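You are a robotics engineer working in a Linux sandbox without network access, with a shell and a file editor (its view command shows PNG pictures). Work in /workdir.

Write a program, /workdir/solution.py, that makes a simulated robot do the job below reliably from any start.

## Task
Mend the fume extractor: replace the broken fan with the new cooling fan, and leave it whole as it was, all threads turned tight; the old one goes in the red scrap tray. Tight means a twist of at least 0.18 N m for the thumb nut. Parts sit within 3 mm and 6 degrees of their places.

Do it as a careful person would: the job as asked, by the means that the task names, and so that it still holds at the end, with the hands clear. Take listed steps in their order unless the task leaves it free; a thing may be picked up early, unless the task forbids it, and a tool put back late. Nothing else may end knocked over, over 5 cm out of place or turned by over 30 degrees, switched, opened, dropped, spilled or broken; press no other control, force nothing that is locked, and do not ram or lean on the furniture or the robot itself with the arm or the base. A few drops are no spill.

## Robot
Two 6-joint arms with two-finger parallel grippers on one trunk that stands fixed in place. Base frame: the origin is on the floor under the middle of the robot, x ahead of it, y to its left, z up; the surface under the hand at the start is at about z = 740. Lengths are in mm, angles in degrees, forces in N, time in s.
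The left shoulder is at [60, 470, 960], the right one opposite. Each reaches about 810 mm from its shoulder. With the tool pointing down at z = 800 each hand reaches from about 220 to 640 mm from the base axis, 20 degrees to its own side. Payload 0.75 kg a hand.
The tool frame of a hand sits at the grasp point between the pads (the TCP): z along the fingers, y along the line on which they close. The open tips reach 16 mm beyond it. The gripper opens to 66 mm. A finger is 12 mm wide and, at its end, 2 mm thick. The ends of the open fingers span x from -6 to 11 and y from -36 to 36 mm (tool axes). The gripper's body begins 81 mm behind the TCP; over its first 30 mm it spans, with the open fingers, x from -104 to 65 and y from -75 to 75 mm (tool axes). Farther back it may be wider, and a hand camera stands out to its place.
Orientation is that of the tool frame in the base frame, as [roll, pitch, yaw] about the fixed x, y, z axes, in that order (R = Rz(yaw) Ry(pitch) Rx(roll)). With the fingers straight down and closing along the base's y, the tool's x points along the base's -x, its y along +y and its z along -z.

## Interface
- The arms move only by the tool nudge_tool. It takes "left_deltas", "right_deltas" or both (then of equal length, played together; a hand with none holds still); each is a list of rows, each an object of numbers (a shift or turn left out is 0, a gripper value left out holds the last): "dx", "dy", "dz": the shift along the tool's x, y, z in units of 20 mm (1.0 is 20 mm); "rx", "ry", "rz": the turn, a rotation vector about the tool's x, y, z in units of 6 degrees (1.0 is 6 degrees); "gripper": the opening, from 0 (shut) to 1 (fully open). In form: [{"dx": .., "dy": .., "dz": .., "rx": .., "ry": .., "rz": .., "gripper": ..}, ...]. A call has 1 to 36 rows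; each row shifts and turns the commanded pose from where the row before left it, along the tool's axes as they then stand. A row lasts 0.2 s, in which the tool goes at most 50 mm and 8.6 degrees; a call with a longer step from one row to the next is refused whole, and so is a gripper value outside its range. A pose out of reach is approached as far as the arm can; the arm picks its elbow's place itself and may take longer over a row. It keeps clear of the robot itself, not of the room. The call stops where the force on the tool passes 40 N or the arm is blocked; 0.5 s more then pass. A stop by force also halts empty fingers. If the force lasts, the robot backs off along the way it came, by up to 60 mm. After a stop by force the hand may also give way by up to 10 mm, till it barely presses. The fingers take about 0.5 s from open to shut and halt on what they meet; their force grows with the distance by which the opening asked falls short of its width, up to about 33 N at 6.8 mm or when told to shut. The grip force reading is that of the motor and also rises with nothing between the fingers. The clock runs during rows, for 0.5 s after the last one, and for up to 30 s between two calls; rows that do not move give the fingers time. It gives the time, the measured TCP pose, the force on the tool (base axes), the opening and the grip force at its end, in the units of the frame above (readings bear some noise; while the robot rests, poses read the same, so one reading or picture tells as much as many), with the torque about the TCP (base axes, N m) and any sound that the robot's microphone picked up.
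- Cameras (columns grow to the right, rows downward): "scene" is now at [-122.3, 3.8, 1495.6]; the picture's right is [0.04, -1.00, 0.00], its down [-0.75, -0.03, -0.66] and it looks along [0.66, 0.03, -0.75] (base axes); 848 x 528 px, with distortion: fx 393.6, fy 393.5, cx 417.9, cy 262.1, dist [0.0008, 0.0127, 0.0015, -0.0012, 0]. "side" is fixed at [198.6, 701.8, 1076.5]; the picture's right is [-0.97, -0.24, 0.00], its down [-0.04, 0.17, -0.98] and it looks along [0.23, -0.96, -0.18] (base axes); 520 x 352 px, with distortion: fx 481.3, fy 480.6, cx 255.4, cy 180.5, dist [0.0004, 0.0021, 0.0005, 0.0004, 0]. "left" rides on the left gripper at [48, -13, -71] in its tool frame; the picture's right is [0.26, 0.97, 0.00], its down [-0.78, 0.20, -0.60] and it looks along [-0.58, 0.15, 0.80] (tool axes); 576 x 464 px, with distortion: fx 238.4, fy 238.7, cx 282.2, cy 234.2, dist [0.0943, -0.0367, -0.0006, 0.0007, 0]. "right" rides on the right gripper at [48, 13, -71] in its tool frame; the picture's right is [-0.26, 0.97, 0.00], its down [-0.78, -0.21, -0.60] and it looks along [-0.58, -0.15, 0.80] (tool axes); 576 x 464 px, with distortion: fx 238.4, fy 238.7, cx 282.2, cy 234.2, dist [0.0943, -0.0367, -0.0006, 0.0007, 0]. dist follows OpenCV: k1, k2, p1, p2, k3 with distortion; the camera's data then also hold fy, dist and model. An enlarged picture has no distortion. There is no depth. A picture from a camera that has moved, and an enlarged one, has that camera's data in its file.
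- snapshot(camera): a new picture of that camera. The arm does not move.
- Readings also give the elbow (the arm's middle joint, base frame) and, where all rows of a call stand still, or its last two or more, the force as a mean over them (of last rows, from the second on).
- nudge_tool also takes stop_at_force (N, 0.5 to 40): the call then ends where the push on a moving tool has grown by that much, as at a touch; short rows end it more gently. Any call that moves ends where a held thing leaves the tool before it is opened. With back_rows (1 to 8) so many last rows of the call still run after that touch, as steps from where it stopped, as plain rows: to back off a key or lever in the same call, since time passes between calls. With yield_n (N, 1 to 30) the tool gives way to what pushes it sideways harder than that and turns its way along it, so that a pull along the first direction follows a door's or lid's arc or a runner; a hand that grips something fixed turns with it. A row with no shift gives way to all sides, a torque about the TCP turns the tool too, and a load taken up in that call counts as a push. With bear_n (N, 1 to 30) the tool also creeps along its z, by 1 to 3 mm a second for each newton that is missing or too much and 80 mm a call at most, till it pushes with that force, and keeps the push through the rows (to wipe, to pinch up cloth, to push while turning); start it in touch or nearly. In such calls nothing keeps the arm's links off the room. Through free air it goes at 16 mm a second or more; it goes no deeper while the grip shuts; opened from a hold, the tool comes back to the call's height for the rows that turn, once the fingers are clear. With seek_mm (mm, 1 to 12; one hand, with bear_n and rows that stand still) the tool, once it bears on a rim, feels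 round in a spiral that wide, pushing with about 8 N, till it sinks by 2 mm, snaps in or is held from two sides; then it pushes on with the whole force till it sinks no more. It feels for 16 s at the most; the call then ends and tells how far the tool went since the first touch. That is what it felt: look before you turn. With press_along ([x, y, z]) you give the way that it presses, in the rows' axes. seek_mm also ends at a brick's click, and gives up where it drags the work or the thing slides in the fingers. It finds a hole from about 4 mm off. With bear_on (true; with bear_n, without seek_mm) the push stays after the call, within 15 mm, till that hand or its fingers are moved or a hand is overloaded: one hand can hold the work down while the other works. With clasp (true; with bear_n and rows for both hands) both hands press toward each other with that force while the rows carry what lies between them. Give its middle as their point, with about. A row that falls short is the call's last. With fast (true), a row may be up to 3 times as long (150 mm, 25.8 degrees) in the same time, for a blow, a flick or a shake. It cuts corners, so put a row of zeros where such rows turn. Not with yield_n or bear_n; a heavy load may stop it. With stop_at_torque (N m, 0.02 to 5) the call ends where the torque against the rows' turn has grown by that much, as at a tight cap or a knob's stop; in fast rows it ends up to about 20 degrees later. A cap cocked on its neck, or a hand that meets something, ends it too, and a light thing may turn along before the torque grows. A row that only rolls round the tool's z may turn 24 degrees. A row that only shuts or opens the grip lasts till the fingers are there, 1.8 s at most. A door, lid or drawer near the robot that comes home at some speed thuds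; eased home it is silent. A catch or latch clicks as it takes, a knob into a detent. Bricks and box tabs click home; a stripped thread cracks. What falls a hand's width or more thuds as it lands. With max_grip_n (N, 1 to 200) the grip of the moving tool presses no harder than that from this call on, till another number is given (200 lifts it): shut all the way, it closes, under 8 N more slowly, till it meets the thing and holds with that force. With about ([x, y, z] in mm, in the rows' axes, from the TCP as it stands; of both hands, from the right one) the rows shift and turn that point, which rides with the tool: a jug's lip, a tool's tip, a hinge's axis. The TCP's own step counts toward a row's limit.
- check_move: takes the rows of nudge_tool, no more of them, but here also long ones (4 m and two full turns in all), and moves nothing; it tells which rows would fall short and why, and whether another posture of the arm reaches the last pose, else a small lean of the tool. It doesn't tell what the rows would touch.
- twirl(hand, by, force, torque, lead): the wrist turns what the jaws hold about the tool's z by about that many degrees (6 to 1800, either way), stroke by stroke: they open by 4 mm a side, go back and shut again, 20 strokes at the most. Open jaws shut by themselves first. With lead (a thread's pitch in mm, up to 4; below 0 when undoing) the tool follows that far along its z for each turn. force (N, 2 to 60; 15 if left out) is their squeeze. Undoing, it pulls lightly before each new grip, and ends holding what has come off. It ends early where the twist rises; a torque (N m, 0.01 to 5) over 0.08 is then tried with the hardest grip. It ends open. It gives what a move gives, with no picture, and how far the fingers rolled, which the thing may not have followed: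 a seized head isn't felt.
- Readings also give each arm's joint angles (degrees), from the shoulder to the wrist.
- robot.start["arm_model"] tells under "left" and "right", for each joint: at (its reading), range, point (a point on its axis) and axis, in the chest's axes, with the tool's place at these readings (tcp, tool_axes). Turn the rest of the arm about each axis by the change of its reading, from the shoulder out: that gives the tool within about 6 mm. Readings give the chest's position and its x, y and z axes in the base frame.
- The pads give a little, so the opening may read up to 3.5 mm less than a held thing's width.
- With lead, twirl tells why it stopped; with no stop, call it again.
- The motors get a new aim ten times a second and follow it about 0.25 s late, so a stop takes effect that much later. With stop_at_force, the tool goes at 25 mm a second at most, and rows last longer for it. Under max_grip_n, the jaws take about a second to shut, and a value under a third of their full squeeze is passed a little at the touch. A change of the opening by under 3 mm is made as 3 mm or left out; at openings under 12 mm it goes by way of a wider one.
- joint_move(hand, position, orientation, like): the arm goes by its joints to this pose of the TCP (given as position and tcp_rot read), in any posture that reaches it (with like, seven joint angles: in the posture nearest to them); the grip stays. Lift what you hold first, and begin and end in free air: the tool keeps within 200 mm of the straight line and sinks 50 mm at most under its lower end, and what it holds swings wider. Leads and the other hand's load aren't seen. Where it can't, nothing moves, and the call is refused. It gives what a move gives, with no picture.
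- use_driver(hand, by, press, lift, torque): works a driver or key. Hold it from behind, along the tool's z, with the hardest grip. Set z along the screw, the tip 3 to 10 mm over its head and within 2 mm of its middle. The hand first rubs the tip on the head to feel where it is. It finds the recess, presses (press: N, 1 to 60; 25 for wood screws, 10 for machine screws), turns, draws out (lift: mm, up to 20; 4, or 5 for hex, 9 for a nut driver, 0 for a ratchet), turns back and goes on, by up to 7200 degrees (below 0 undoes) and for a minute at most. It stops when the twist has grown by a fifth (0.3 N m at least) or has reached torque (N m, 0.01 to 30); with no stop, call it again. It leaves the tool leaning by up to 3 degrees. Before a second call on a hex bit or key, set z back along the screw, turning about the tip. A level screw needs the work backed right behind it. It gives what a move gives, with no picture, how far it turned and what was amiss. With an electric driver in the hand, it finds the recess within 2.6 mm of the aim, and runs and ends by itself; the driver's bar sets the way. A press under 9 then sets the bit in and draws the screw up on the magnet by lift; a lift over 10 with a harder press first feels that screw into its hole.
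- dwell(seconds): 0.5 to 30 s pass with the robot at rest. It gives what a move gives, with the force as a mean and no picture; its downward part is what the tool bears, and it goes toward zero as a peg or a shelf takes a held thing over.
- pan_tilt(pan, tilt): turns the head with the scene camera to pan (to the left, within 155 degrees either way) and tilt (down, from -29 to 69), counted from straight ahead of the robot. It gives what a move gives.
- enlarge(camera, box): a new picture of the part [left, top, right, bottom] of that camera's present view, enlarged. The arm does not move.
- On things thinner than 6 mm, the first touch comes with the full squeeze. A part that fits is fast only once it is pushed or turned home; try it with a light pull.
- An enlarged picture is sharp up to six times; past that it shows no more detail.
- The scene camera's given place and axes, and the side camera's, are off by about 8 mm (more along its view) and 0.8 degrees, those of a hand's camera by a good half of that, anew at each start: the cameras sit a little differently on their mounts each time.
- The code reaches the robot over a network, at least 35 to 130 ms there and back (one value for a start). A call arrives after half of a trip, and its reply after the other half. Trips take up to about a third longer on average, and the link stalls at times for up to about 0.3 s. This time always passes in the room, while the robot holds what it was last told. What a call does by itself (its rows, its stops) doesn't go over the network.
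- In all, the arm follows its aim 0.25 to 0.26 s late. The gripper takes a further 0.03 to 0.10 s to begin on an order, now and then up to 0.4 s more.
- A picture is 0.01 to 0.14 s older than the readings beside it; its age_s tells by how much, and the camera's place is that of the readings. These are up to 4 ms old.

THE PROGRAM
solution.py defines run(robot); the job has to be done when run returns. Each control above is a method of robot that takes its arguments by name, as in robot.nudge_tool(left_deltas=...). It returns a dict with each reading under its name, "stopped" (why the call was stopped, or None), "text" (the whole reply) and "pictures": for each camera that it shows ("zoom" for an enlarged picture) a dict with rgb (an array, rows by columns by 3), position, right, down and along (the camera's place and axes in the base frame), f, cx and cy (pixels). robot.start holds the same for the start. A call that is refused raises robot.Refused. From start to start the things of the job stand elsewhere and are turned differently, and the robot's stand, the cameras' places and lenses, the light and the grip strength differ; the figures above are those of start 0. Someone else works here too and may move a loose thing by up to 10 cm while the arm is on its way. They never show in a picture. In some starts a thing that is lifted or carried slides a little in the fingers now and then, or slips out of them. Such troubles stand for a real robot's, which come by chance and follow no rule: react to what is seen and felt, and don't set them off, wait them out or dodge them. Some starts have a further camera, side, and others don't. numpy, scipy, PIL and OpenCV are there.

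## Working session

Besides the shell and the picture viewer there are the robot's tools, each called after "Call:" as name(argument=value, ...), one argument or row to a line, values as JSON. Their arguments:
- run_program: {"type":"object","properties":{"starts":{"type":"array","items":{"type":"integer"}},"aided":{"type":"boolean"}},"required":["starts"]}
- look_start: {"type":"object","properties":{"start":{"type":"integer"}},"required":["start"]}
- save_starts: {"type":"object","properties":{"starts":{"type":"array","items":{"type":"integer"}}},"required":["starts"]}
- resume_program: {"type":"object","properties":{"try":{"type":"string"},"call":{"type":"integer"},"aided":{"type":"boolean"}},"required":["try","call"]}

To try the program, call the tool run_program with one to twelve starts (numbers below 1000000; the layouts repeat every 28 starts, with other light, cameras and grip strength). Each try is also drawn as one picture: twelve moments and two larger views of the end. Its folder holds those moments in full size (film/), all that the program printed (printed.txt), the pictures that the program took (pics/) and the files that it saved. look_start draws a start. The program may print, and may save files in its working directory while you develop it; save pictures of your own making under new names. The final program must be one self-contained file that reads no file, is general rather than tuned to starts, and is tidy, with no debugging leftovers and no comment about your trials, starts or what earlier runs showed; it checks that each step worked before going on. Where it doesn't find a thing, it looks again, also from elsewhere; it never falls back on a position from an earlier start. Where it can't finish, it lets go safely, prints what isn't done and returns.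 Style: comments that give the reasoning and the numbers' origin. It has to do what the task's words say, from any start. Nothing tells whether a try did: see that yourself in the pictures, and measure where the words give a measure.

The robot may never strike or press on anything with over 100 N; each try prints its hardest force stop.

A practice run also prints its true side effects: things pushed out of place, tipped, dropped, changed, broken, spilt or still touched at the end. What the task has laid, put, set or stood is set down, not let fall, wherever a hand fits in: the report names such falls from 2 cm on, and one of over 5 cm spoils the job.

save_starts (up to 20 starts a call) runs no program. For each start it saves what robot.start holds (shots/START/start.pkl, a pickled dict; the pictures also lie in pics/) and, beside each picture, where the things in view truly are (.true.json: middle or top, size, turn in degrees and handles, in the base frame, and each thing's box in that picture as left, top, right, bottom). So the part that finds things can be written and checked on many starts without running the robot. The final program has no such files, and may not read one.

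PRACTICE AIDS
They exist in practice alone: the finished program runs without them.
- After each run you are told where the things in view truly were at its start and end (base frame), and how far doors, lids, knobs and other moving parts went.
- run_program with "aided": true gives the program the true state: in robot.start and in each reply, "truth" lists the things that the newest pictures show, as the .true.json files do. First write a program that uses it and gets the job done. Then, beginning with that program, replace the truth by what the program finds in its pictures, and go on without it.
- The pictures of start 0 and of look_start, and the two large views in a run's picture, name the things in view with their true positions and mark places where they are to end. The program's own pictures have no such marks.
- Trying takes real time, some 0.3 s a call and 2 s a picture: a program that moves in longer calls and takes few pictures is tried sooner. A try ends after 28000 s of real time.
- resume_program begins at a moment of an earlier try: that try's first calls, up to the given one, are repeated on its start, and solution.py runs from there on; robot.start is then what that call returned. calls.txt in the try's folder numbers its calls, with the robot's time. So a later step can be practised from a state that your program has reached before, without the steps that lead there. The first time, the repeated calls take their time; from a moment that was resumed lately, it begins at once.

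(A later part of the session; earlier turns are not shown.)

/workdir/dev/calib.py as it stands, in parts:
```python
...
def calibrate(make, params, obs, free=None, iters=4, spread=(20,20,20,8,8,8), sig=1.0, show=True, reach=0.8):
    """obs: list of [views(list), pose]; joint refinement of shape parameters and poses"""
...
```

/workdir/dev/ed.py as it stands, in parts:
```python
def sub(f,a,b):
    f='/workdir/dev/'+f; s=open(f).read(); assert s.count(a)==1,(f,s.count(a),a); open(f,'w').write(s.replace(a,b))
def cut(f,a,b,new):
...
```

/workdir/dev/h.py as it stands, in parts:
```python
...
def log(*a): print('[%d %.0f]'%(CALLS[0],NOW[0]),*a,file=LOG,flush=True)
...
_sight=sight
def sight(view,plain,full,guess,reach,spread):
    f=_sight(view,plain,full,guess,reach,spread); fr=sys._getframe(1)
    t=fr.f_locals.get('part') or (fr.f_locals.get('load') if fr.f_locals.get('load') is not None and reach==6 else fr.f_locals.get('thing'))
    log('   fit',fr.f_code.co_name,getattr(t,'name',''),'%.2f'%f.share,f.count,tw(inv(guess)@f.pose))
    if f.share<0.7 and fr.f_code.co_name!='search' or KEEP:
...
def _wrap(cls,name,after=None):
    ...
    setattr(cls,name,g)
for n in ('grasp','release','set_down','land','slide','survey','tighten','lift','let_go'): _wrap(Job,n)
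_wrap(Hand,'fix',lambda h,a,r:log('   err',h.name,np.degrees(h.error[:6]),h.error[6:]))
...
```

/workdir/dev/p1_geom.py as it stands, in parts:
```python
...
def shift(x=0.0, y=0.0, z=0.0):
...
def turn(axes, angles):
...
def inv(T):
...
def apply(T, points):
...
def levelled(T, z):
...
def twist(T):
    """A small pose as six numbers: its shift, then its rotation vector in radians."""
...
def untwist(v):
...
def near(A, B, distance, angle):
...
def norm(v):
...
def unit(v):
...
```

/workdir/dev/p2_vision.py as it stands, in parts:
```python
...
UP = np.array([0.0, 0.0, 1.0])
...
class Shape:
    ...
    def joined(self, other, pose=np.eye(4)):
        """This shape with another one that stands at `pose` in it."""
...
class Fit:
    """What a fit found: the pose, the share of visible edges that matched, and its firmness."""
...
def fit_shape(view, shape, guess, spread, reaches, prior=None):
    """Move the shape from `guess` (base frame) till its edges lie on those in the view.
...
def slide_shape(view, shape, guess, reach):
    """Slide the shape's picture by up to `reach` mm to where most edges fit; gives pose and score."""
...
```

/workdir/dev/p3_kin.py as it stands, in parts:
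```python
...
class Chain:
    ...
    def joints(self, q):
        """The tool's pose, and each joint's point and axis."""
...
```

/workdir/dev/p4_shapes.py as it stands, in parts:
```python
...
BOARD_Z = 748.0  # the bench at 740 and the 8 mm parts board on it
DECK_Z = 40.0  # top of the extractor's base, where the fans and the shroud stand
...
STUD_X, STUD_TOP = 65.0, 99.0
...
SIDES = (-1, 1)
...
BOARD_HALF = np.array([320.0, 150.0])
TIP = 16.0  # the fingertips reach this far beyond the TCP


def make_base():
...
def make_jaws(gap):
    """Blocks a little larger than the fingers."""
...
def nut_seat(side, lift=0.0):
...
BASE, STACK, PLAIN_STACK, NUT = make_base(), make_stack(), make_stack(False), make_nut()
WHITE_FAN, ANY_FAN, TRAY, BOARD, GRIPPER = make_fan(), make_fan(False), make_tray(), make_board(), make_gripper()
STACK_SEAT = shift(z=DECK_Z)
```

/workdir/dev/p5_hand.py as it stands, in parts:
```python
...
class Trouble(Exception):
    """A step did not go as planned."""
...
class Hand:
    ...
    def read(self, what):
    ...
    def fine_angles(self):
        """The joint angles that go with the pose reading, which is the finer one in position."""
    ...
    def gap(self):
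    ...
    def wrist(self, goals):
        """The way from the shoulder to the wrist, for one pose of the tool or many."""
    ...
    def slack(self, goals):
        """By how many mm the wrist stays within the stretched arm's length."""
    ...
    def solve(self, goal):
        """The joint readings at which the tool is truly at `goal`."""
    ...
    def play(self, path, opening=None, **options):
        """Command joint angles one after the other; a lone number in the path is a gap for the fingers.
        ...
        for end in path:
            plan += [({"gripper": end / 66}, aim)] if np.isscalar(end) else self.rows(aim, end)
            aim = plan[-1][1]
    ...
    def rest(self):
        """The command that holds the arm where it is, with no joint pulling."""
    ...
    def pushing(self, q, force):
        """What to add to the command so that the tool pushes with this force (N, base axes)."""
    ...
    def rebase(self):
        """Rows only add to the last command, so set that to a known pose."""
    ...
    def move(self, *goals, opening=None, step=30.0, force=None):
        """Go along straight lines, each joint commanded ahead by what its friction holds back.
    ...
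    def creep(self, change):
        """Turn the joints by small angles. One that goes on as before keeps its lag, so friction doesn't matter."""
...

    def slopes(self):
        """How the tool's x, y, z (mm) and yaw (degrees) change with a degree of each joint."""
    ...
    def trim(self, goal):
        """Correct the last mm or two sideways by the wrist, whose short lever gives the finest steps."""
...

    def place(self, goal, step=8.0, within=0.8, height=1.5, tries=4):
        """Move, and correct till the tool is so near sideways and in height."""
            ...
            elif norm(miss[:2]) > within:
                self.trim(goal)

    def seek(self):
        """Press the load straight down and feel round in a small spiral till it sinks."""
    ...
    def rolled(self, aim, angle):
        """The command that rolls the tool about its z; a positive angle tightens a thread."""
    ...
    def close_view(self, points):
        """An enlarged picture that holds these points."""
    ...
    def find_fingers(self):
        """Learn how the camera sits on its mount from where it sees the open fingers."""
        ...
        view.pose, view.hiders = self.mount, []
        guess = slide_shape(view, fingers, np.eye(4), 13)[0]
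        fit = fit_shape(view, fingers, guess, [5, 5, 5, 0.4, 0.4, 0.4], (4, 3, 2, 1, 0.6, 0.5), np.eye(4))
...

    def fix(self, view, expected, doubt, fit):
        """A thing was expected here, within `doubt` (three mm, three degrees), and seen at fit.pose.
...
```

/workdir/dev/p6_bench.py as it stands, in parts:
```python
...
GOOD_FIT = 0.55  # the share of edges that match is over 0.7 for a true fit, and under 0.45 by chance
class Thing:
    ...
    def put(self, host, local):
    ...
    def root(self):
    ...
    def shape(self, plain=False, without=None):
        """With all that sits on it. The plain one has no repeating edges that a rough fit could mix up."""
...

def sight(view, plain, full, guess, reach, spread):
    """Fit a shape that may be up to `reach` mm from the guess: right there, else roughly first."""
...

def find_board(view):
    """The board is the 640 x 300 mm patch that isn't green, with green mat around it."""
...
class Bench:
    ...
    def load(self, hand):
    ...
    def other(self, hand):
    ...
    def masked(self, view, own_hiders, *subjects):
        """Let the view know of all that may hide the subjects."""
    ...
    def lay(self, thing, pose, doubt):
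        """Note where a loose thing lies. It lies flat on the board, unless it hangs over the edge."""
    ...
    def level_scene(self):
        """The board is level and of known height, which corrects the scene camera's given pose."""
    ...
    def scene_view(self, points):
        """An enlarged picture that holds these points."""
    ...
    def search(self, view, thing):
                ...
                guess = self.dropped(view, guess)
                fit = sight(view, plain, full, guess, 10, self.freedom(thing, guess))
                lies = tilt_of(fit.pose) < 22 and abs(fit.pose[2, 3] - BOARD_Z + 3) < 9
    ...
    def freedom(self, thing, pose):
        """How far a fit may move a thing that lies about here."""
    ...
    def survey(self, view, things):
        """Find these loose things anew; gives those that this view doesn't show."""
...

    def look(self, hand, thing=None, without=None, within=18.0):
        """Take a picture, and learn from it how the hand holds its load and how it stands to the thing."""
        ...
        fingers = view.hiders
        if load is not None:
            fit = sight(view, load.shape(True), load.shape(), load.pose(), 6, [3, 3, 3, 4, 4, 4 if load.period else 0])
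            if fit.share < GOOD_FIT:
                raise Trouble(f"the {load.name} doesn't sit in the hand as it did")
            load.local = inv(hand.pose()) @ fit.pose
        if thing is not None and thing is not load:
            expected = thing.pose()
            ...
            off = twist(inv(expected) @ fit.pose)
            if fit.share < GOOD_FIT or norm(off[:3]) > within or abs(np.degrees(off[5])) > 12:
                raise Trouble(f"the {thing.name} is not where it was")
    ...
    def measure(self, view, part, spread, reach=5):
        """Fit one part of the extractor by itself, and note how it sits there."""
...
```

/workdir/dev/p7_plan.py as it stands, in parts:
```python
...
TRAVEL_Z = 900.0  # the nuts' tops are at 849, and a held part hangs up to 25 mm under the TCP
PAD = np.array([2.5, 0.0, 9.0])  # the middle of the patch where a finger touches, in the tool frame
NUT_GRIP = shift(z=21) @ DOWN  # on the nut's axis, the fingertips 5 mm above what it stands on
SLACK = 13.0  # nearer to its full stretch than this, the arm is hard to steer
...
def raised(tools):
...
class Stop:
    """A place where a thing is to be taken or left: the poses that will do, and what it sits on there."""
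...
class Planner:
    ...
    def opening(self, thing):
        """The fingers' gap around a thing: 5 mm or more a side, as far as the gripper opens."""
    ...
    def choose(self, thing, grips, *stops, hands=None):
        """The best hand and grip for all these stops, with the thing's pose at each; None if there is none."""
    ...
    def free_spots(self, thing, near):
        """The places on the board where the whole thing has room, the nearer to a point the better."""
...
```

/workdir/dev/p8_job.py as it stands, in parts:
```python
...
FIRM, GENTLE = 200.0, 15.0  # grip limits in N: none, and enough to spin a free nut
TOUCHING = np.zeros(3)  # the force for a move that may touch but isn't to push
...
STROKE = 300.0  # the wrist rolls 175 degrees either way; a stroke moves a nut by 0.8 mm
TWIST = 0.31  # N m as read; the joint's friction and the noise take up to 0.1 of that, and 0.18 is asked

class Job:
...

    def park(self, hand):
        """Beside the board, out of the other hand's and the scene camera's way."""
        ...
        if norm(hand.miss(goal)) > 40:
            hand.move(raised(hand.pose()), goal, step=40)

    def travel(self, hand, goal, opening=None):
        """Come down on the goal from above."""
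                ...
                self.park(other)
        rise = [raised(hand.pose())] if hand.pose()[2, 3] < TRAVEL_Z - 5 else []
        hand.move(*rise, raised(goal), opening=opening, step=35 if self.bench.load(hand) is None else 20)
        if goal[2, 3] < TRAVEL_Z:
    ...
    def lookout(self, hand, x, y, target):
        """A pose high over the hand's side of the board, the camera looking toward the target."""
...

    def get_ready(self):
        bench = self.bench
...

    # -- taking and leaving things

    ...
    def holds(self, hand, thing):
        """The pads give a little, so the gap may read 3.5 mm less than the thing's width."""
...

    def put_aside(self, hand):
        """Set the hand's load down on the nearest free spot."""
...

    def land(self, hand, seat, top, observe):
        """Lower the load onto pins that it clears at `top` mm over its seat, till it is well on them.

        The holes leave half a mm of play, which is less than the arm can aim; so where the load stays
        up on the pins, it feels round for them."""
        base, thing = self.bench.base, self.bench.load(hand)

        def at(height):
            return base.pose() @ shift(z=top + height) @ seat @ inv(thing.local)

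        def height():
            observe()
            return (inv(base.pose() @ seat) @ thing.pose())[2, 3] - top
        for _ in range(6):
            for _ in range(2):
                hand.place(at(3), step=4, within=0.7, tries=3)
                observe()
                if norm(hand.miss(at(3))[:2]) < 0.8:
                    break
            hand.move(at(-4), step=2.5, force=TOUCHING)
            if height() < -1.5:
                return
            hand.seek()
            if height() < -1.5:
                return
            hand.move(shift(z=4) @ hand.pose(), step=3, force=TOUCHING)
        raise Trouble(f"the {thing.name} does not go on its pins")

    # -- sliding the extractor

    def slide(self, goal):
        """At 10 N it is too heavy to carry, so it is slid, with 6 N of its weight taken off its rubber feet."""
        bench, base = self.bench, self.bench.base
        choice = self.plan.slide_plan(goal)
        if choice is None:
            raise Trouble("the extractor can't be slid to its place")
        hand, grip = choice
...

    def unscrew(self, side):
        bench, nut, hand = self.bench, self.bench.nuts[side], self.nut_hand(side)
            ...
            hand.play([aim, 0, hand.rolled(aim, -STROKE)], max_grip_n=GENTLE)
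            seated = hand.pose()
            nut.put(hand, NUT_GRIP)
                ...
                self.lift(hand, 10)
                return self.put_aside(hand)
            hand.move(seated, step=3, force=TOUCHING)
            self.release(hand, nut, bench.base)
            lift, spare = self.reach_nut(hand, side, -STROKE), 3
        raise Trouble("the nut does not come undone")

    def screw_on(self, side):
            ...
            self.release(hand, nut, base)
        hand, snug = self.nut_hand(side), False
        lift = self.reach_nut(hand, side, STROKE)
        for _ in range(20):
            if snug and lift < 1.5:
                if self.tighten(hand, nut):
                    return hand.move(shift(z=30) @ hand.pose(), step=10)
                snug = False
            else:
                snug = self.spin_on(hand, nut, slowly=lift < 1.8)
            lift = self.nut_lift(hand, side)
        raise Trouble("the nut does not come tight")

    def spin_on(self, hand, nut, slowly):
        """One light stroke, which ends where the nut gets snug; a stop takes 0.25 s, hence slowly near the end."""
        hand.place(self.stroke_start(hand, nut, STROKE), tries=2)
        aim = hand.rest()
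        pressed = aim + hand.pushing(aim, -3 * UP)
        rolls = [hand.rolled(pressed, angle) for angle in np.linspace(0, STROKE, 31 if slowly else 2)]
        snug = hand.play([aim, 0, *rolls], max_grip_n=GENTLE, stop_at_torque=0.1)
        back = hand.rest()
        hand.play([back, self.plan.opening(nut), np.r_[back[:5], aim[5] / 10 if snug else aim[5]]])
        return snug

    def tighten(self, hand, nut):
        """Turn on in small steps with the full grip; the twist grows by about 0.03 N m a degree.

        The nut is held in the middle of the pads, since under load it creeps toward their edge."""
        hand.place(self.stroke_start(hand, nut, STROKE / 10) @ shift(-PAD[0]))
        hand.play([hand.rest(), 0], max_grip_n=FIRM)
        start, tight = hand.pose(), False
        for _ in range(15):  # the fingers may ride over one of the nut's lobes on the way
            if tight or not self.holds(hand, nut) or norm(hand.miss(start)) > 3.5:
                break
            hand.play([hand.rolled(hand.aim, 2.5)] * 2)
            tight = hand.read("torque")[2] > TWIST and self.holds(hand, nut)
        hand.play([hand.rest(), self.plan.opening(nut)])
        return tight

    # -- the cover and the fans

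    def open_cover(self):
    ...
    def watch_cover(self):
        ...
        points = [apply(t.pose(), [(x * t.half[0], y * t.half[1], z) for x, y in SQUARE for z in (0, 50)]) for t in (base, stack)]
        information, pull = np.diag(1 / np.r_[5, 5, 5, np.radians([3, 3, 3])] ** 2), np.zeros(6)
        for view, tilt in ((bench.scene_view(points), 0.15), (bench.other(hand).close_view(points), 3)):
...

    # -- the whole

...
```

View /workdir/pics/a.png

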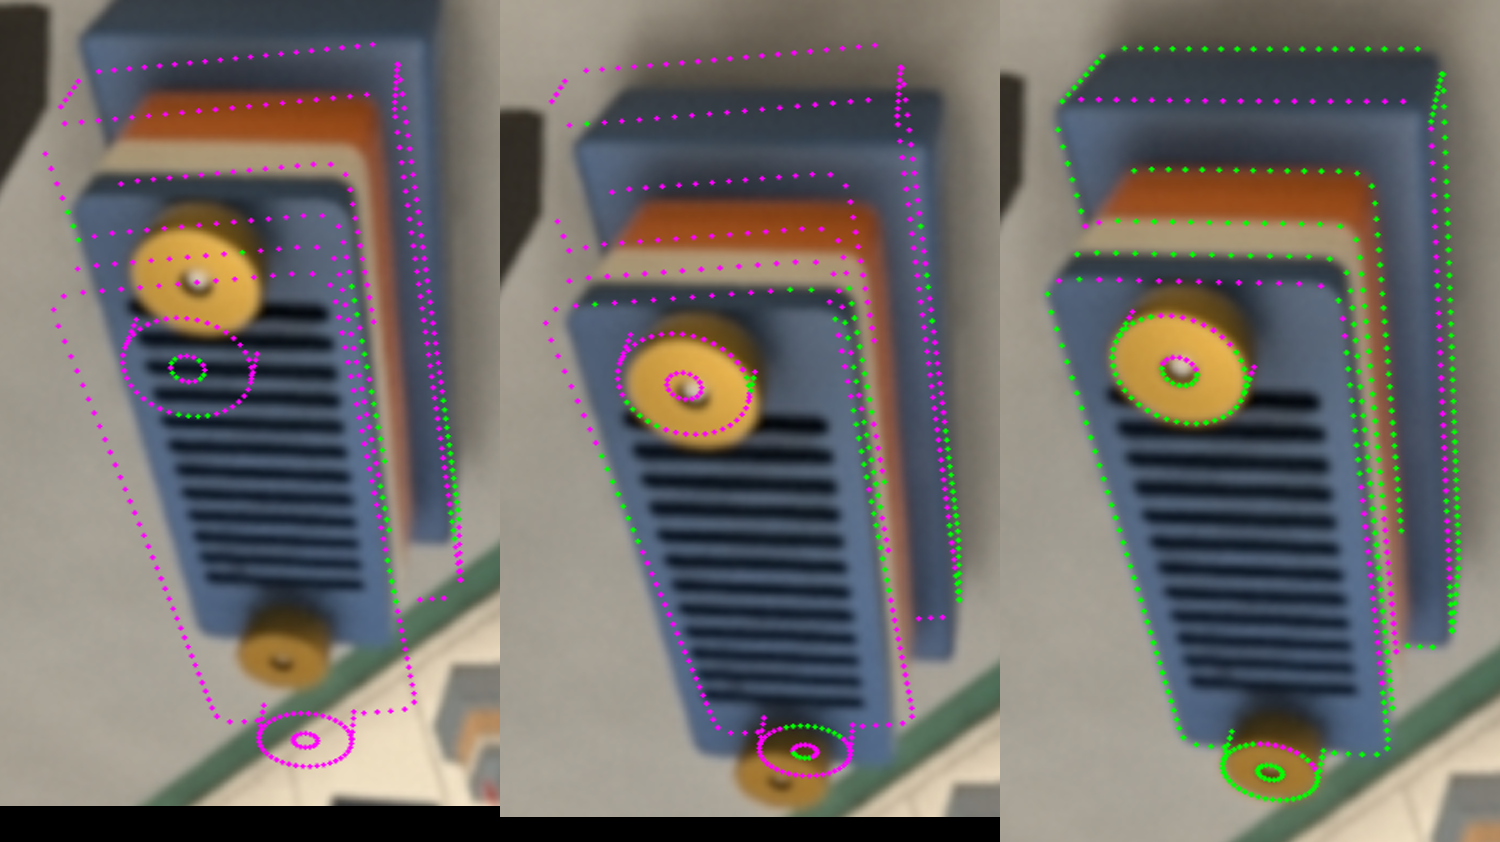

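```bash
cd /workdir; cat > /tmp/e.py <<'EOF'
import sys; sys.path.insert(0,'/workdir/dev')
from ed import *
# sight moves to the vision part, with restarts
cut('p6_bench.py','def sight(view','def find_board(','')
open('/workdir/dev/p2_vision.py','a').write('''

def sight(view, plain, full, guess, reach, spread, tries=12):
    """Fit a shape that may be up to `reach` mm from the guess: right there, else roughly first.

    Parallel edges can trap a fit, so a poor one is tried again from starts scattered within the spread."""
    fine, scatter = (3, 2, 1.5, 0.8, 0.6), np.random.default_rng(0)
    fits = [fit_shape(view, full, guess, spread, fine)]
    for k in range(tries):
        if max(fit.share for fit in fits) < (0.88 if k < 2 else 0.75):
            start = guess @ untwist((k > 1) * scatter.normal(0, 0.6, 6) * np.r_[spread[:3], np.radians(spread[3:])])
            start = slide_shape(view, plain, start, reach)[0] if k else start
            rough = fit_shape(view, plain, start, spread, (6, 4, 3, 2) if reach > 6 else (3, 2))
            fits.append(fit_shape(view, full, rough.pose, spread, fine, start if k < 2 else rough.pose))
    return max(fits, key=lambda fit: fit.share)
''')
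sub('p6_bench.py','fit = sight(view, plain, full, guess, 10, self.freedom(thing, guess))','fit = sight(view, plain, full, guess, 10, self.freedom(thing, guess), tries=2)')
cut('p5_hand.py','        guess = slide_shape(view, fingers','    def fix(','''        fits = [fit_shape(view, fingers, slide_shape(view, fingers, shift(z=depth), 13)[0], [5, 5, 5, 0.4, 0.4, 0.4],
                          (4, 3, 2, 1, 0.6, 0.5), np.eye(4)) for depth in range(-9, 10, 3)]
        fit = max(fits, key=lambda fit: fit.share)
        if fit.share < 0.8:  # one finger alone gives up to two thirds
            raise Trouble(f"the {self.name} hand's camera does not show its fingers well")
        self.mount = inv(fit.pose) @ self.mount

''')
sub('p5_hand.py','''plan += [({"gripper": end / 66}, aim)]''','''plan += [({"gripper": min(end / 66, 1.0)}, aim)]''')
cut('p5_hand.py','    def slopes(self):','    def place(','''    def trim(self, pose, goal, sink=0.0):
        """Bring a pose that rides with the tool to the goal, sideways and in yaw, and `sink` mm down.

        The wrist does the former, since its short lever gives the finest steps, and the shoulder the latter."""
        _, points, axes = self.chain.joints(self.fine_angles())
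        slopes = np.vstack([np.radians(np.cross(axes, pose[:3, 3] - self.error[6:] - points)).T, axes[:, 2]])
        change = np.array([0, -sink / slopes[2, 1], 0, 0, 0, 0])
        miss = np.r_[pose[:3, 3] - goal[:3, 3], np.degrees(twist(pose @ inv(goal))[5])] + slopes @ change
        change[3:] = np.linalg.solve(slopes[[0, 1, 3], 3:], -miss[[0, 1, 3]])
        self.creep(change)

''')
sub('p5_hand.py','self.trim(goal)','self.trim(self.pose(), goal)')
# a load that has swung in the fingers
cut('p6_bench.py','        if load is not None:\n            fit = sight','        if thing is not None and thing','''        if load is not None:
            self.find_load(view, hand, load)
''')
sub('p6_bench.py','''    def look(self, hand''','''    def find_load(self, view, hand, load):
        """What is held may have slid between the pads, or swung about the line on which they close."""
        fit = Fit(None)
        for swing in (0, 12, -12, 24, -24, 36, -36):
            if fit.share < (0.65 if swing else 1):
                guess = hand.pose() @ shift(*PAD) @ turn("y", swing) @ shift(*-PAD) @ load.local
                found = sight(view, load.shape(True), load.shape(), guess, 6, [3, 3, 3, 4, 4, 4 if load.period else 0])
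                fit = found if found.share > fit.share + 0.1 * bool(swing) else fit
        if fit.share < GOOD_FIT:
            raise Trouble(f"the {load.name} doesn't sit in the hand as it did")
        load.local = inv(hand.pose()) @ fit.pose

    def look(self, hand''')
sub('p6_bench.py','without=None, within=18.0):','without=None, within=18.0, least=GOOD_FIT):')
sub('p6_bench.py','if fit.share < GOOD_FIT or norm(off[:3]) > within','if fit.share < least or norm(off[:3]) > within')
sub('p7_plan.py','''PAD = np.array([2.5, 0.0, 9.0])  # the middle of the patch where a finger touches, in the tool frame
''','')
sub('p4_shapes.py','''beyond the TCP
''','''beyond the TCP
PAD = np.array([2.5, 0.0, 9.0])  # the middle of the patch where a finger touches, in the tool frame
''')
cut('p8_job.py','    def get_ready(self):','    # -- taking','''    def calibrate(self, hand):
        """Learn how the hand's camera sits, and how far the arm is from its readings."""
        base = self.bench.base
        x, y = base.pose()[:2, 3]
        for nearer, aside in ((0, 140), (90, 130), (140, 40), (40, 190)):
            self.travel(hand, self.lookout(hand, min(x, 430) - nearer, y * hand.side + aside, base.pose()), opening=66)
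            try:
                hand.find_fingers()
                return self.bench.look(hand, base, within=45, least=0.7)  # 6 degrees at 250 mm, and 15 mm
            except Trouble as trouble:
                print(f"Looking from elsewhere, since {trouble}.")
        raise Trouble(f"the {hand.name} hand's camera could not be calibrated")

    def get_ready(self):
        bench = self.bench
        for hand in bench.hands:
            hand.rebase()
            self.park(hand)
        bench.level_scene()
        self.survey(bench.base)
        for hand in bench.hands:
            self.calibrate(hand)
        self.survey()
        self.home = bench.base.pose()

''')
cut('p8_job.py','    def land(self','    # -- sliding','''    def land(self, hand, seat, top, observe):
        """Lower the load onto pins whose tips are `top` mm over its seat, till it is well on them.

        Their tips guide it from about 1.5 mm off. Where it stays up, the soft arm presses with 6 N at most."""
        base, thing = self.bench.base, self.bench.load(hand)
        ends = np.outer(SIDES, [0.8 * thing.half[0] * bool(thing.period), 0, 0])

        def tips():
            return base.pose() @ shift(z=top) @ seat

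        def offsets():
            return apply(inv(tips()) @ thing.pose(), ends) - ends

        def is_on():
            observe()
            return offsets()[:, 2].max() < -2
        for _ in range(6):
            hand.place(shift(z=5) @ tips() @ inv(thing.local), step=4, within=2, height=2.5, tries=2)
            for _ in range(5):
                observe()
                if np.linalg.norm(offsets()[:, :2], axis=1).max() < 0.8:
                    break
                hand.trim(thing.pose(), tips())
            for _ in range(int((offsets()[:, 2].mean() + 10) / 1.5)):
                if offsets()[:, 2].mean() > -3.5:
                    hand.trim(thing.pose(), tips(), sink=1.5)
            if is_on():
                return
            if thing is not self.bench.stack:  # that would swing in the fingers once one end had found its stud
                hand.seek()
                if is_on():
                    return
            hand.move(shift(z=7 - offsets()[:, 2].min()) @ hand.pose(), step=3, force=TOUCHING)
        raise Trouble(f"the {thing.name} does not go on its pins")

''')
cut('p8_job.py','            seated = hand.pose()','        raise Trouble("the nut does not come undone")','''            if self.comes_off(hand, side):
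                self.lift(hand, 10)
                return self.put_aside(hand)
            lift, spare = self.reach_nut(hand, side, -STROKE), 3
''')
sub('p8_job.py','''    def unscrew(self, side):''','''    def comes_off(self, hand, side):
        """Pull at the gripped nut, too lightly to lift the extractor; let go of it if it doesn't follow."""
        bench, nut, seated = self.bench, self.bench.nuts[side], hand.pose()
        on_stud = nut.local
        nut.put(hand, NUT_GRIP)
        try:
            hand.move(shift(z=8) @ seated, step=3, force=TOUCHING)
            bench.look(hand, bench.base)
            if (inv(bench.base.pose() @ nut_seat(side)) @ nut.pose())[2, 3] > 10:
                return True
        except Trouble as trouble:
            print(f"Taking hold of the nut anew, since {trouble}.")
        nut.put(bench.base, on_stud)
        hand.move(seated, step=3, force=TOUCHING)
        hand.play([hand.rest(), self.plan.opening(nut)])
        return False

    def unscrew(self, side):''')
cut('p8_job.py','        hand, snug = self.nut_hand(side), False','    # -- the cover','''        hand, snug = self.nut_hand(side), False
        lift = self.reach_nut(hand, side, STROKE)
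        for _ in range(20):
            if lift > 1.6 and not snug:  # room for a stroke, though the camera be out by 0.6 mm
                snug, tight = self.spin_on(hand, nut), False
            else:
                snug, tight = False, self.tighten(hand, nut)
            lift = self.nut_lift(hand, side)
            if tight and lift < 1.5:
                return hand.move(shift(z=30) @ hand.pose(), step=10)
        raise Trouble("the nut does not come tight")

    def spin_on(self, hand, nut):
        """One quick, light stroke; tells whether the nut got hard to turn before its end."""
        hand.place(self.stroke_start(hand, nut, STROKE), tries=2)
        aim = hand.rest()
        pressed = aim + hand.pushing(aim, -3 * UP)
        snug = hand.play([aim, 0, pressed, hand.rolled(pressed, STROKE)], max_grip_n=GENTLE, stop_at_torque=0.15)
        back = hand.rest()
        hand.play([back, self.plan.opening(nut), np.r_[back[:5], aim[5]]])
        return snug

    def tighten(self, hand, nut):
        """One stroke with the full grip, in steps that shrink as the twist grows; tells whether the nut is tight.

        Once it is snug the twist grows by 0.016 N m a degree, and at 0.45 N m the whole extractor would turn."""
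        hand.place(self.stroke_start(hand, nut, STROKE) @ shift(-1), tries=2)  # nearer the middle of the pads
        first = hand.rest()
        hand.play([first, 0], max_grip_n=FIRM)
        start, turned, twists = hand.pose(), 0.0, [0.0, 0.0]
        while turned < STROKE - 10 and min(twists[-2:]) < TWIST and self.holds(hand, nut) and norm(hand.miss(start)[:2]) < 6:
            step = np.clip(55 * (TWIST + 0.06 - twists[-1]), 2.0, 20.0)
            hand.play([hand.rolled(hand.aim, step)] * 2)
            turned += step
            twists.append(hand.read("torque")[2])
        tight = min(twists[-2:]) >= TWIST and self.holds(hand, nut)
        back = hand.rest()
        hand.play([back, self.plan.opening(nut), np.r_[back[:5], first[5]]])
        return tight

''')
sub('p8_job.py','TWIST = 0.31  # N m as read; the joint\'s friction and the noise take up to 0.1 of that, and 0.18 is asked','TWIST = 0.29  # N m, read twice; the joint\'s friction and the noise take up to 0.08 of that, and 0.18 is asked')
cut('p8_job.py','        information, pull = np.diag','    # -- the whole','''        information, pull = [], []
        for view, tilt in ((bench.scene_view(points), 0.15), (bench.other(hand).close_view(points), 3)):
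            hiders = view.hiders + [(make_jaws(hand.gap()).joined(GRIPPER), inv(view.pose) @ hand.pose())]
            fit = sight(bench.masked(view, hiders, base), base.shape(True), base.shape(), base.pose(), 20, [10, 10, 10, tilt, tilt, 3])
            if fit.share > GOOD_FIT:
                view.pose = base.pose() @ inv(fit.pose) @ view.pose
                fit = sight(bench.masked(view, hiders, stack), PLAIN_STACK, STACK, guess, 8, [4, 4, 4, 3, 3, 3])
            if fit.share > GOOD_FIT:
                information.append(fit.information)
                pull.append(fit.information @ twist(inv(guess) @ fit.pose))
        if not information:
            raise Trouble("the cover can't be made out from the side")
        stiffness = np.diag(1 / np.r_[5, 5, 2, np.radians([3, 3, 3])] ** 2)
        stack.local = stack.local @ untwist(np.linalg.solve(sum(information) + stiffness, sum(pull)))

    def close_cover(self):
        bench, base, stack = self.bench, self.bench.base, self.bench.stack
        if stack.host is base:
            return
        hand, pose = self.pick(stack, Stop([base.pose() @ STACK_SEAT], base))
        self.travel(hand, pose @ shift(z=76) @ inv(stack.local))
        watcher, (x, y) = bench.other(hand), pose[:2, 3]
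        watcher.move(self.lookout(watcher, x - 30, y * watcher.side + 270, pose) @ shift(z=20) @ turn("y", 18), step=40)
        self.watch_cover()
        self.land(hand, STACK_SEAT, STUD_TOP - DECK_Z, self.watch_cover)
        for height in (30, -3):
            hand.move(base.pose() @ STACK_SEAT @ shift(z=height) @ inv(stack.local), step=3, force=TOUCHING)
            self.watch_cover()
        if not near(stack.pose(), base.pose() @ STACK_SEAT, 3.5, 3):
            raise Trouble("the cover does not go down on the studs")
        self.release(hand, stack, base)
        stack.local = STACK_SEAT

''')
sub('p8_job.py','''                self.put_aside(hand)
            else:
                if thing is not None:
                    bench.lay(thing, levelled(thing.pose(), BOARD_Z), 10)
                hand.play([hand.rest(), max(hand.gap(), 38 if thing is None else 66)])
            self.park(hand)''','''                self.put_aside(hand, looking=False)
            elif thing is not None:
                bench.lay(thing, levelled(thing.pose(), BOARD_Z), 10)
            if hand.gap() < 36:
                hand.play([hand.rest(), 38])
        for hand in sorted(bench.hands, key=lambda hand: -hand.pose()[2, 3]):
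            self.park(hand)''')
cut('p8_job.py','    def put_aside(self','    def land(','''    def put_aside(self, hand, looking=True):
        """Set the hand's load down on the nearest free spot."""
        thing = self.bench.load(hand)
        choice = self.plan.choose(thing, [inv(thing.local)], self.plan.free_spots(thing, thing.pose()[:3, 3]), hands=[hand])
        if choice is None:
            raise Trouble(f"there is no room for the {thing.name}")
        self.set_down(hand, choice[2][0], looking=looking)

    def set_down(self, hand, pose, host=None, looking=True):
        """Leave the hand's load at this pose on the board, or in the tray."""
        bench, thing = self.bench, self.bench.load(hand)
        local = pose if host is None else inv(host.pose()) @ pose

        def at(height):
            return shift(z=height) @ (local if host is None else host.pose() @ local) @ inv(thing.local)
        self.travel(hand, at(25 if host is None else 55))
        if looking:
            bench.look(hand, host)
        hand.move(at(8), step=8)
        hand.move(at(-3), step=3, force=TOUCHING)
        self.release(hand, thing, host)
        if looking:
            view = bench.look(hand, thing.root())
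            if host is not None:
                bench.measure(view, thing, [5, 5, 3, 3, 3, 5], reach=10)

''')
sub('p8_job.py','''        rise = [raised(hand.pose())] if hand.pose()[2, 3] < TRAVEL_Z - 5 else []
        hand.move(*rise, raised(goal), opening=opening, step=35 if self.bench.load(hand) is None else 20)''','''        hand.move(*self.rise(hand), raised(goal), opening=opening, step=35 if self.bench.load(hand) is None else 20)''')
sub('p8_job.py','''            hand.move(raised(hand.pose()), goal, step=40)''','''            hand.move(*self.rise(hand), goal, step=40)''')
sub('p8_job.py','''    def park(self, hand):''','''    def rise(self, hand):
        """The way straight up to the height for travel, drawing in if the arm would be too stretched there."""
        top = raised(hand.pose())
        top[:3, 3] -= max(6 - hand.slack(top), 0) * 1.2 * unit(hand.wrist(top) * [1, 1, 0])
        return [top] if hand.pose()[2, 3] < TRAVEL_Z - 5 else []

    def park(self, hand):''')
sub('h.py','def sight(view,plain,full,guess,reach,spread):\n    f=_sight(view,plain,full,guess,reach,spread)','def sight(view,plain,full,guess,reach,spread,**k):\n    f=_sight(view,plain,full,guess,reach,spread,**k)')
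sub('h.py',"    log('   fit',","    if fr.f_code.co_name=='watch_cover': t=fr.f_locals['stack' if reach==8 else 'base']\n    log('   fit',")
sub('h.py',"'tighten','lift',","'tighten','spin_on','lift',")
sub('h.py',"SEEN={}","_wrap(Hand,'seek')\nSEEN={}")
EOF
python3 /tmp/e.py; dev/build.sh 'def run(robot): run_steps(robot)'
```

```text
(no output)
```

Call:
run_program(
  starts=[0,1,2,3,7,20],
  aided=true,
)

```text
start 0: the program ran to its end; ended at 794 s after 499 calls; force stops 0; side effects: none; picture: runs/036_start0/film.png
truly, at the start (base frame, mm): fume extractor base middle [479.0, 77.0, 797.0], turned -127.0 degrees; cooling fan middle [346.0, -87.0, 758.0], turned 75.0 degrees; fan shroud middle [479.0, 77.0, 800.0], turned -127.0 degrees; carbon filter middle [479.0, 77.0, 818.0], turned -127.0 degrees; intake grille middle [479.0, 77.0, 830.0], turned -127.0 degrees; thumb nut middle [519.0, 129.0, 842.0], turned -127.0 degrees; thumb nut middle [440.0, 26.0, 842.0], turned -127.0 degrees; red scrap tray top [501.0, -282.0, 752.0], turned -91.0 degrees; red scrap tray middle [501.0, -282.0, 763.0], turned -91.0 degrees; grey parts board middle [445.0, -37.0, 744.0], turned -91.0 degrees; fume extractor leaflet middle [715.0, -40.0, 873.0], turned -90.0 degrees
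truly, at the end (base frame, mm): fume extractor base middle [472.0, 72.0, 797.0], turned -129.0 degrees; cooling fan middle [456.0, 52.0, 798.0], turned 51.0 degrees; fan shroud middle [472.0, 72.0, 800.0], turned -129.0 degrees; carbon filter middle [473.0, 73.0, 818.0], turned -129.0 degrees; intake grille middle [473.0, 73.0, 830.0], turned -129.0 degrees; thumb nut middle [513.0, 123.0, 842.0], turned -20.0 degrees; thumb nut middle [431.0, 22.0, 842.0], turned 88.0 degrees; broken fan middle [504.0, -279.0, 762.0], turned -151.0 degrees; red scrap tray top [502.0, -282.0, 752.0], turned -91.0 degrees; red scrap tray middle [502.0, -282.0, 763.0], turned -91.0 degrees; orange cloth middle [654.0, 427.0, 766.0], its own corners [[540.0, 469.0, 741.0], [680.0, 443.0, 741.0], [796.0, 349.0, 741.0], [598.0, 468.0, 800.0]], 19% lying open
1@18 2@31 3@79 4@128 5@146 6@149 7@169 8@202 9@248 10@365 11@485 12@496 13@499

start 1: the program ran to its end; ended at 766 s after 464 calls; force stops 0; side effects: none; picture: runs/036_start1/film.png
truly, at the start (base frame, mm): fume extractor base middle [461.0, -62.0, 797.0], turned -101.0 degrees; cooling fan middle [300.0, -72.0, 758.0], turned 40.0 degrees; fan shroud middle [461.0, -62.0, 800.0], turned -101.0 degrees; carbon filter middle [461.0, -62.0, 818.0], turned -101.0 degrees; intake grille middle [461.0, -62.0, 830.0], turned -101.0 degrees; thumb nut middle [473.0, 1.0, 842.0], turned -101.0 degrees; thumb nut middle [449.0, -126.0, 842.0], turned -101.0 degrees; red scrap tray top [503.0, -264.0, 752.0], turned -89.0 degrees; grey parts board middle [437.0, -21.0, 744.0], turned -89.0 degrees; red scrap tray middle [503.0, -264.0, 763.0], turned -89.0 degrees; fume extractor leaflet middle [713.0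, -31.0, 873.0], turned -89.0 degrees
truly, at the end (base frame, mm): fume extractor base middle [459.0, -63.0, 797.0], turned -100.0 degrees; cooling fan middle [455.0, -88.0, 798.0], turned 80.0 degrees; fan shroud middle [459.0, -63.0, 800.0], turned -100.0 degrees; carbon filter middle [459.0, -63.0, 818.0], turned -100.0 degrees; intake grille middle [459.0, -63.0, 830.0], turned -100.0 degrees; thumb nut middle [471.0, 1.0, 842.0], turned 63.0 degrees; thumb nut middle [447.0, -127.0, 842.0], turned -168.0 degrees; broken fan middle [503.0, -262.0, 762.0], turned -149.0 degrees; red scrap tray top [503.0, -264.0, 752.0], turned -89.0 degrees; red scrap tray middle [503.0, -264.0, 763.0], turned -89.0 degrees; orange cloth middle [654.0, 427.0, 766.0], its own corners [[540.0, 469.0, 741.0], [680.0, 443.0, 741.0], [796.0, 349.0, 741.0], [598.0, 468.0, 800.0]], 19% lying open
1@18 2@30 3@79 4@129 5@149 6@152 7@170 8@203 9@238 10@353 11@450 12@461 13@464

start 2: the program ran to its end; ended at 801 s after 478 calls; force stops 0; side effects: none; picture: runs/036_start2/film.png
truly, at the start (base frame, mm): fume extractor base middle [468.0, 71.0, 797.0], turned -50.0 degrees; cooling fan middle [301.0, -93.0, 758.0], turned 117.0 degrees; fan shroud middle [468.0, 71.0, 800.0], turned -50.0 degrees; carbon filter middle [468.0, 71.0, 818.0], turned -50.0 degrees; intake grille middle [468.0, 71.0, 830.0], turned -50.0 degrees; thumb nut middle [427.0, 122.0, 842.0], turned -50.0 degrees; thumb nut middle [510.0, 21.0, 842.0], turned -50.0 degrees; red scrap tray top [414.0, -332.0, 752.0], turned 90.0 degrees; grey parts board middle [446.0, -57.0, 744.0], turned -90.0 degrees; red scrap tray middle [414.0, -332.0, 763.0], turned 90.0 degrees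; fume extractor leaflet middle [715.0, -90.0, 873.0], turned -90.0 degrees
truly, at the end (base frame, mm): fume extractor base middle [467.0, 72.0, 797.0], turned -51.0 degrees; cooling fan middle [483.0, 52.0, 798.0], turned 129.0 degrees; fan shroud middle [467.0, 72.0, 800.0], turned -51.0 degrees; carbon filter middle [468.0, 72.0, 818.0], turned -51.0 degrees; intake grille middle [468.0, 72.0, 830.0], turned -51.0 degrees; thumb nut middle [426.0, 122.0, 842.0], turned 121.0 degrees; thumb nut middle [508.0, 21.0, 842.0], turned -5.0 degrees; broken fan middle [416.0, -331.0, 762.0], turned -165.0 degrees; red scrap tray top [414.0, -332.0, 752.0], turned 90.0 degrees; red scrap tray middle [414.0, -332.0, 763.0], turned 90.0 degrees; orange cloth middle [654.0, 377.0, 766.0], its own corners [[540.0, 419.0, 741.0], [680.0, 393.0, 741.0], [796.0, 299.0, 741.0], [598.0, 418.0, 800.0]], 19% lying open
1@18 2@31 3@72 4@122 5@143 6@146 7@165 8@199 9@241 Trying again, since the thumb nut is not where it was.
10@349 11@463 12@475 13@478

start 3: the program ran to its end; ended at 813 s after 460 calls; force stops 0; side effects: none; picture: runs/036_start3/film.png
truly, at the start (base frame, mm): fume extractor base middle [461.0, 110.0, 797.0], turned -74.0 degrees; cooling fan middle [512.0, -101.0, 758.0], turned -176.0 degrees; fan shroud middle [461.0, 110.0, 800.0], turned -74.0 degrees; carbon filter middle [461.0, 110.0, 818.0], turned -74.0 degrees; intake grille middle [461.0, 110.0, 830.0], turned -74.0 degrees; thumb nut middle [443.0, 173.0, 842.0], turned -74.0 degrees; thumb nut middle [480.0, 48.0, 842.0], turned -74.0 degrees; red scrap tray top [324.0, -257.0, 752.0], turned 77.0 degrees; red scrap tray middle [324.0, -257.0, 763.0],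 turned 77.0 degrees; grey parts board middle [429.0, -4.0, 744.0], turned -92.0 degrees; fume extractor leaflet middle [710.0, -31.0, 873.0], turned -92.0 degrees
truly, at the end (base frame, mm): fume extractor base middle [463.0, 113.0, 797.0], turned -75.0 degrees; cooling fan middle [469.0, 88.0, 798.0], turned -75.0 degrees; fan shroud middle [463.0, 113.0, 800.0], turned -74.0 degrees; carbon filter middle [463.0, 113.0, 818.0], turned -74.0 degrees; intake grille middle [463.0, 113.0, 830.0], turned -74.0 degrees; thumb nut middle [445.0, 175.0, 842.0], turned 41.0 degrees; thumb nut middle [480.0, 50.0, 842.0], turned 135.0 degrees; broken fan middle [325.0, -256.0, 762.0], turned -148.0 degrees; red scrap tray top [323.0, -257.0, 752.0], turned 77.0 degrees; red scrap tray middle [323.0, -257.0, 763.0], turned 77.0 degrees; orange cloth middle [654.0, 427.0, 766.0], its own corners [[540.0, 469.0, 741.0], [680.0, 443.0, 741.0], [796.0, 349.0, 741.0], [598.0, 468.0, 800.0]], 19% lying open
1@18 2@29 3@66 4@121 5@141 6@144 7@163 8@194 9@240 10@328 Trying again, since the right hand was stopped: stopped in row 6 (right hand): the held thing left the tool; the commanded pose is now the measured one.
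Trying again, since the right hand was stopped: stopped in row 8 (right hand): the held thing left the tool; the commanded pose is now the measured one.
11@445 12@457 13@460

start 7: the program ran to its end; ended at 873 s after 544 calls; force stops 0; side effects: none; picture: runs/036_start7/film.png
truly, at the start (base frame, mm): fume extractor base middle [460.0, 27.0, 797.0], turned -72.0 degrees; cooling fan middle [352.0, -190.0, 758.0], turned 49.0 degrees; fan shroud middle [460.0, 27.0, 800.0], turned -72.0 degrees; carbon filter middle [460.0, 27.0, 818.0], turned -72.0 degrees; intake grille middle [460.0, 27.0, 830.0], turned -72.0 degrees; thumb nut middle [440.0, 89.0, 842.0], turned -72.0 degrees; thumb nut middle [480.0, -35.0, 842.0], turned -72.0 degrees; red scrap tray top [506.0, -279.0, 752.0], turned -87.0 degrees; grey parts board middle [433.0, -37.0, 744.0], turned -87.0 degrees; red scrap tray middle [506.0, -279.0, 763.0], turned -87.0 degrees; fume extractor leaflet middle [715.0, -40.0, 873.0], turned -90.0 degrees
truly, at the end (base frame, mm): fume extractor base middle [396.0, -24.0, 797.0], turned -93.0 degrees; cooling fan middle [395.0, -49.0, 798.0], turned 177.0 degrees; fan shroud middle [397.0, -24.0, 800.0], turned -93.0 degrees; carbon filter middle [397.0, -24.0, 818.0], turned -93.0 degrees; intake grille middle [397.0, -24.0, 830.0], turned -93.0 degrees; thumb nut middle [399.0, 41.0, 842.0], turned -53.0 degrees; thumb nut middle [393.0, -89.0, 842.0], turned -31.0 degrees; broken fan middle [505.0, -278.0, 762.0], turned -162.0 degrees; red scrap tray top [506.0, -278.0, 752.0], turned -87.0 degrees; grey parts board middle [433.0, -37.0, 744.0], turned -87.0 degrees; red scrap tray middle [506.0, -278.0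, 763.0], turned -87.0 degrees; fume extractor leaflet middle [715.0, -40.0, 873.0], turned -90.0 degrees; orange cloth middle [654.0, 427.0, 766.0], its own corners [[540.0, 469.0, 741.0], [680.0, 443.0, 741.0], [796.0, 349.0, 741.0], [598.0, 468.0, 800.0]], 19% lying open
1@18 2@37 3@82 4@131 5@150 6@153 7@173 8@205 9@260 10@375 Trying again, since the extractor is not where it was.
Trying again, since the right hand was stopped: stopped in row 10 (right hand): the held thing left the tool; the commanded pose is now the measured one.
Trying again, since the right hand was stopped: stopped in row 9 (right hand): the held thing left the tool; the commanded pose is now the measured one.
Trying again, since the right hand was stopped: stopped in row 11 (right hand): the held thing left the tool; the commanded pose is now the measured one.
FAILED 10 screw on the second nut 544 Trouble('the right hand was stopped: stopped in row 16 (right hand): the held thing left the tool; the commanded pose is now the measured one')
extractor[386 -23 748  98] scrap[ 509 -287  748   93] cover[386 -23 788  98] new[ 390  -48  788 -172] broken[ 509 -287  753   18] sound[383   3 788  98] thumb[395 -87 838  98] thumb[376  42 834  98]

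start 20: the program ran to its end; ended at 693 s after 411 calls; force stops 0; side effects: none; picture: runs/036_start20/film.png
truly, at the start (base frame, mm): fume extractor base middle [405.0, 4.0, 797.0], turned -105.0 degrees; cooling fan middle [332.0, -156.0, 758.0], turned 112.0 degrees; fan shroud middle [405.0, 4.0, 800.0], turned -105.0 degrees; carbon filter middle [405.0, 4.0, 818.0], turned -105.0 degrees; intake grille middle [405.0, 4.0, 830.0], turned -105.0 degrees; thumb nut middle [421.0, 67.0, 842.0], turned -105.0 degrees; thumb nut middle [389.0, -59.0, 842.0], turned -105.0 degrees; red scrap tray top [393.0, -320.0, 752.0], turned 175.0 degrees; grey parts board middle [439.0, -53.0, 744.0], turned -88.0 degrees; red scrap tray middle [393.0, -320.0, 763.0], turned 175.0 degrees; fume extractor leaflet middle [715.0, -40.0, 873.0], turned -90.0 degrees
truly, at the end (base frame, mm): fume extractor base middle [392.0, 12.0, 797.0], turned -96.0 degrees; cooling fan middle [389.0, -13.0, 798.0], turned 84.0 degrees; fan shroud middle [393.0, 12.0, 800.0], turned -97.0 degrees; carbon filter middle [393.0, 12.0, 818.0], turned -97.0 degrees; intake grille middle [393.0, 11.0, 830.0], turned -96.0 degrees; thumb nut middle [400.0, 77.0, 842.0], turned -155.0 degrees; thumb nut middle [385.0, -52.0, 842.0], turned 75.0 degrees; broken fan middle [395.0, -320.0, 762.0], turned -156.0 degrees; red scrap tray top [393.0, -320.0, 752.0], turned 175.0 degrees; red scrap tray middle [393.0, -320.0, 763.0], turned 175.0 degrees; orange cloth middle [654.0, 427.0, 766.0], its own corners [[540.0, 469.0, 741.0], [680.0, 443.0, 741.0], [796.0, 349.0, 741.0], [598.0, 468.0, 800.0]], 19% lying open
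1@18 2@19 3@60 4@102 5@120 6@123 7@142 8@174 9@213 10@329 11@407 12@408 13@411
```

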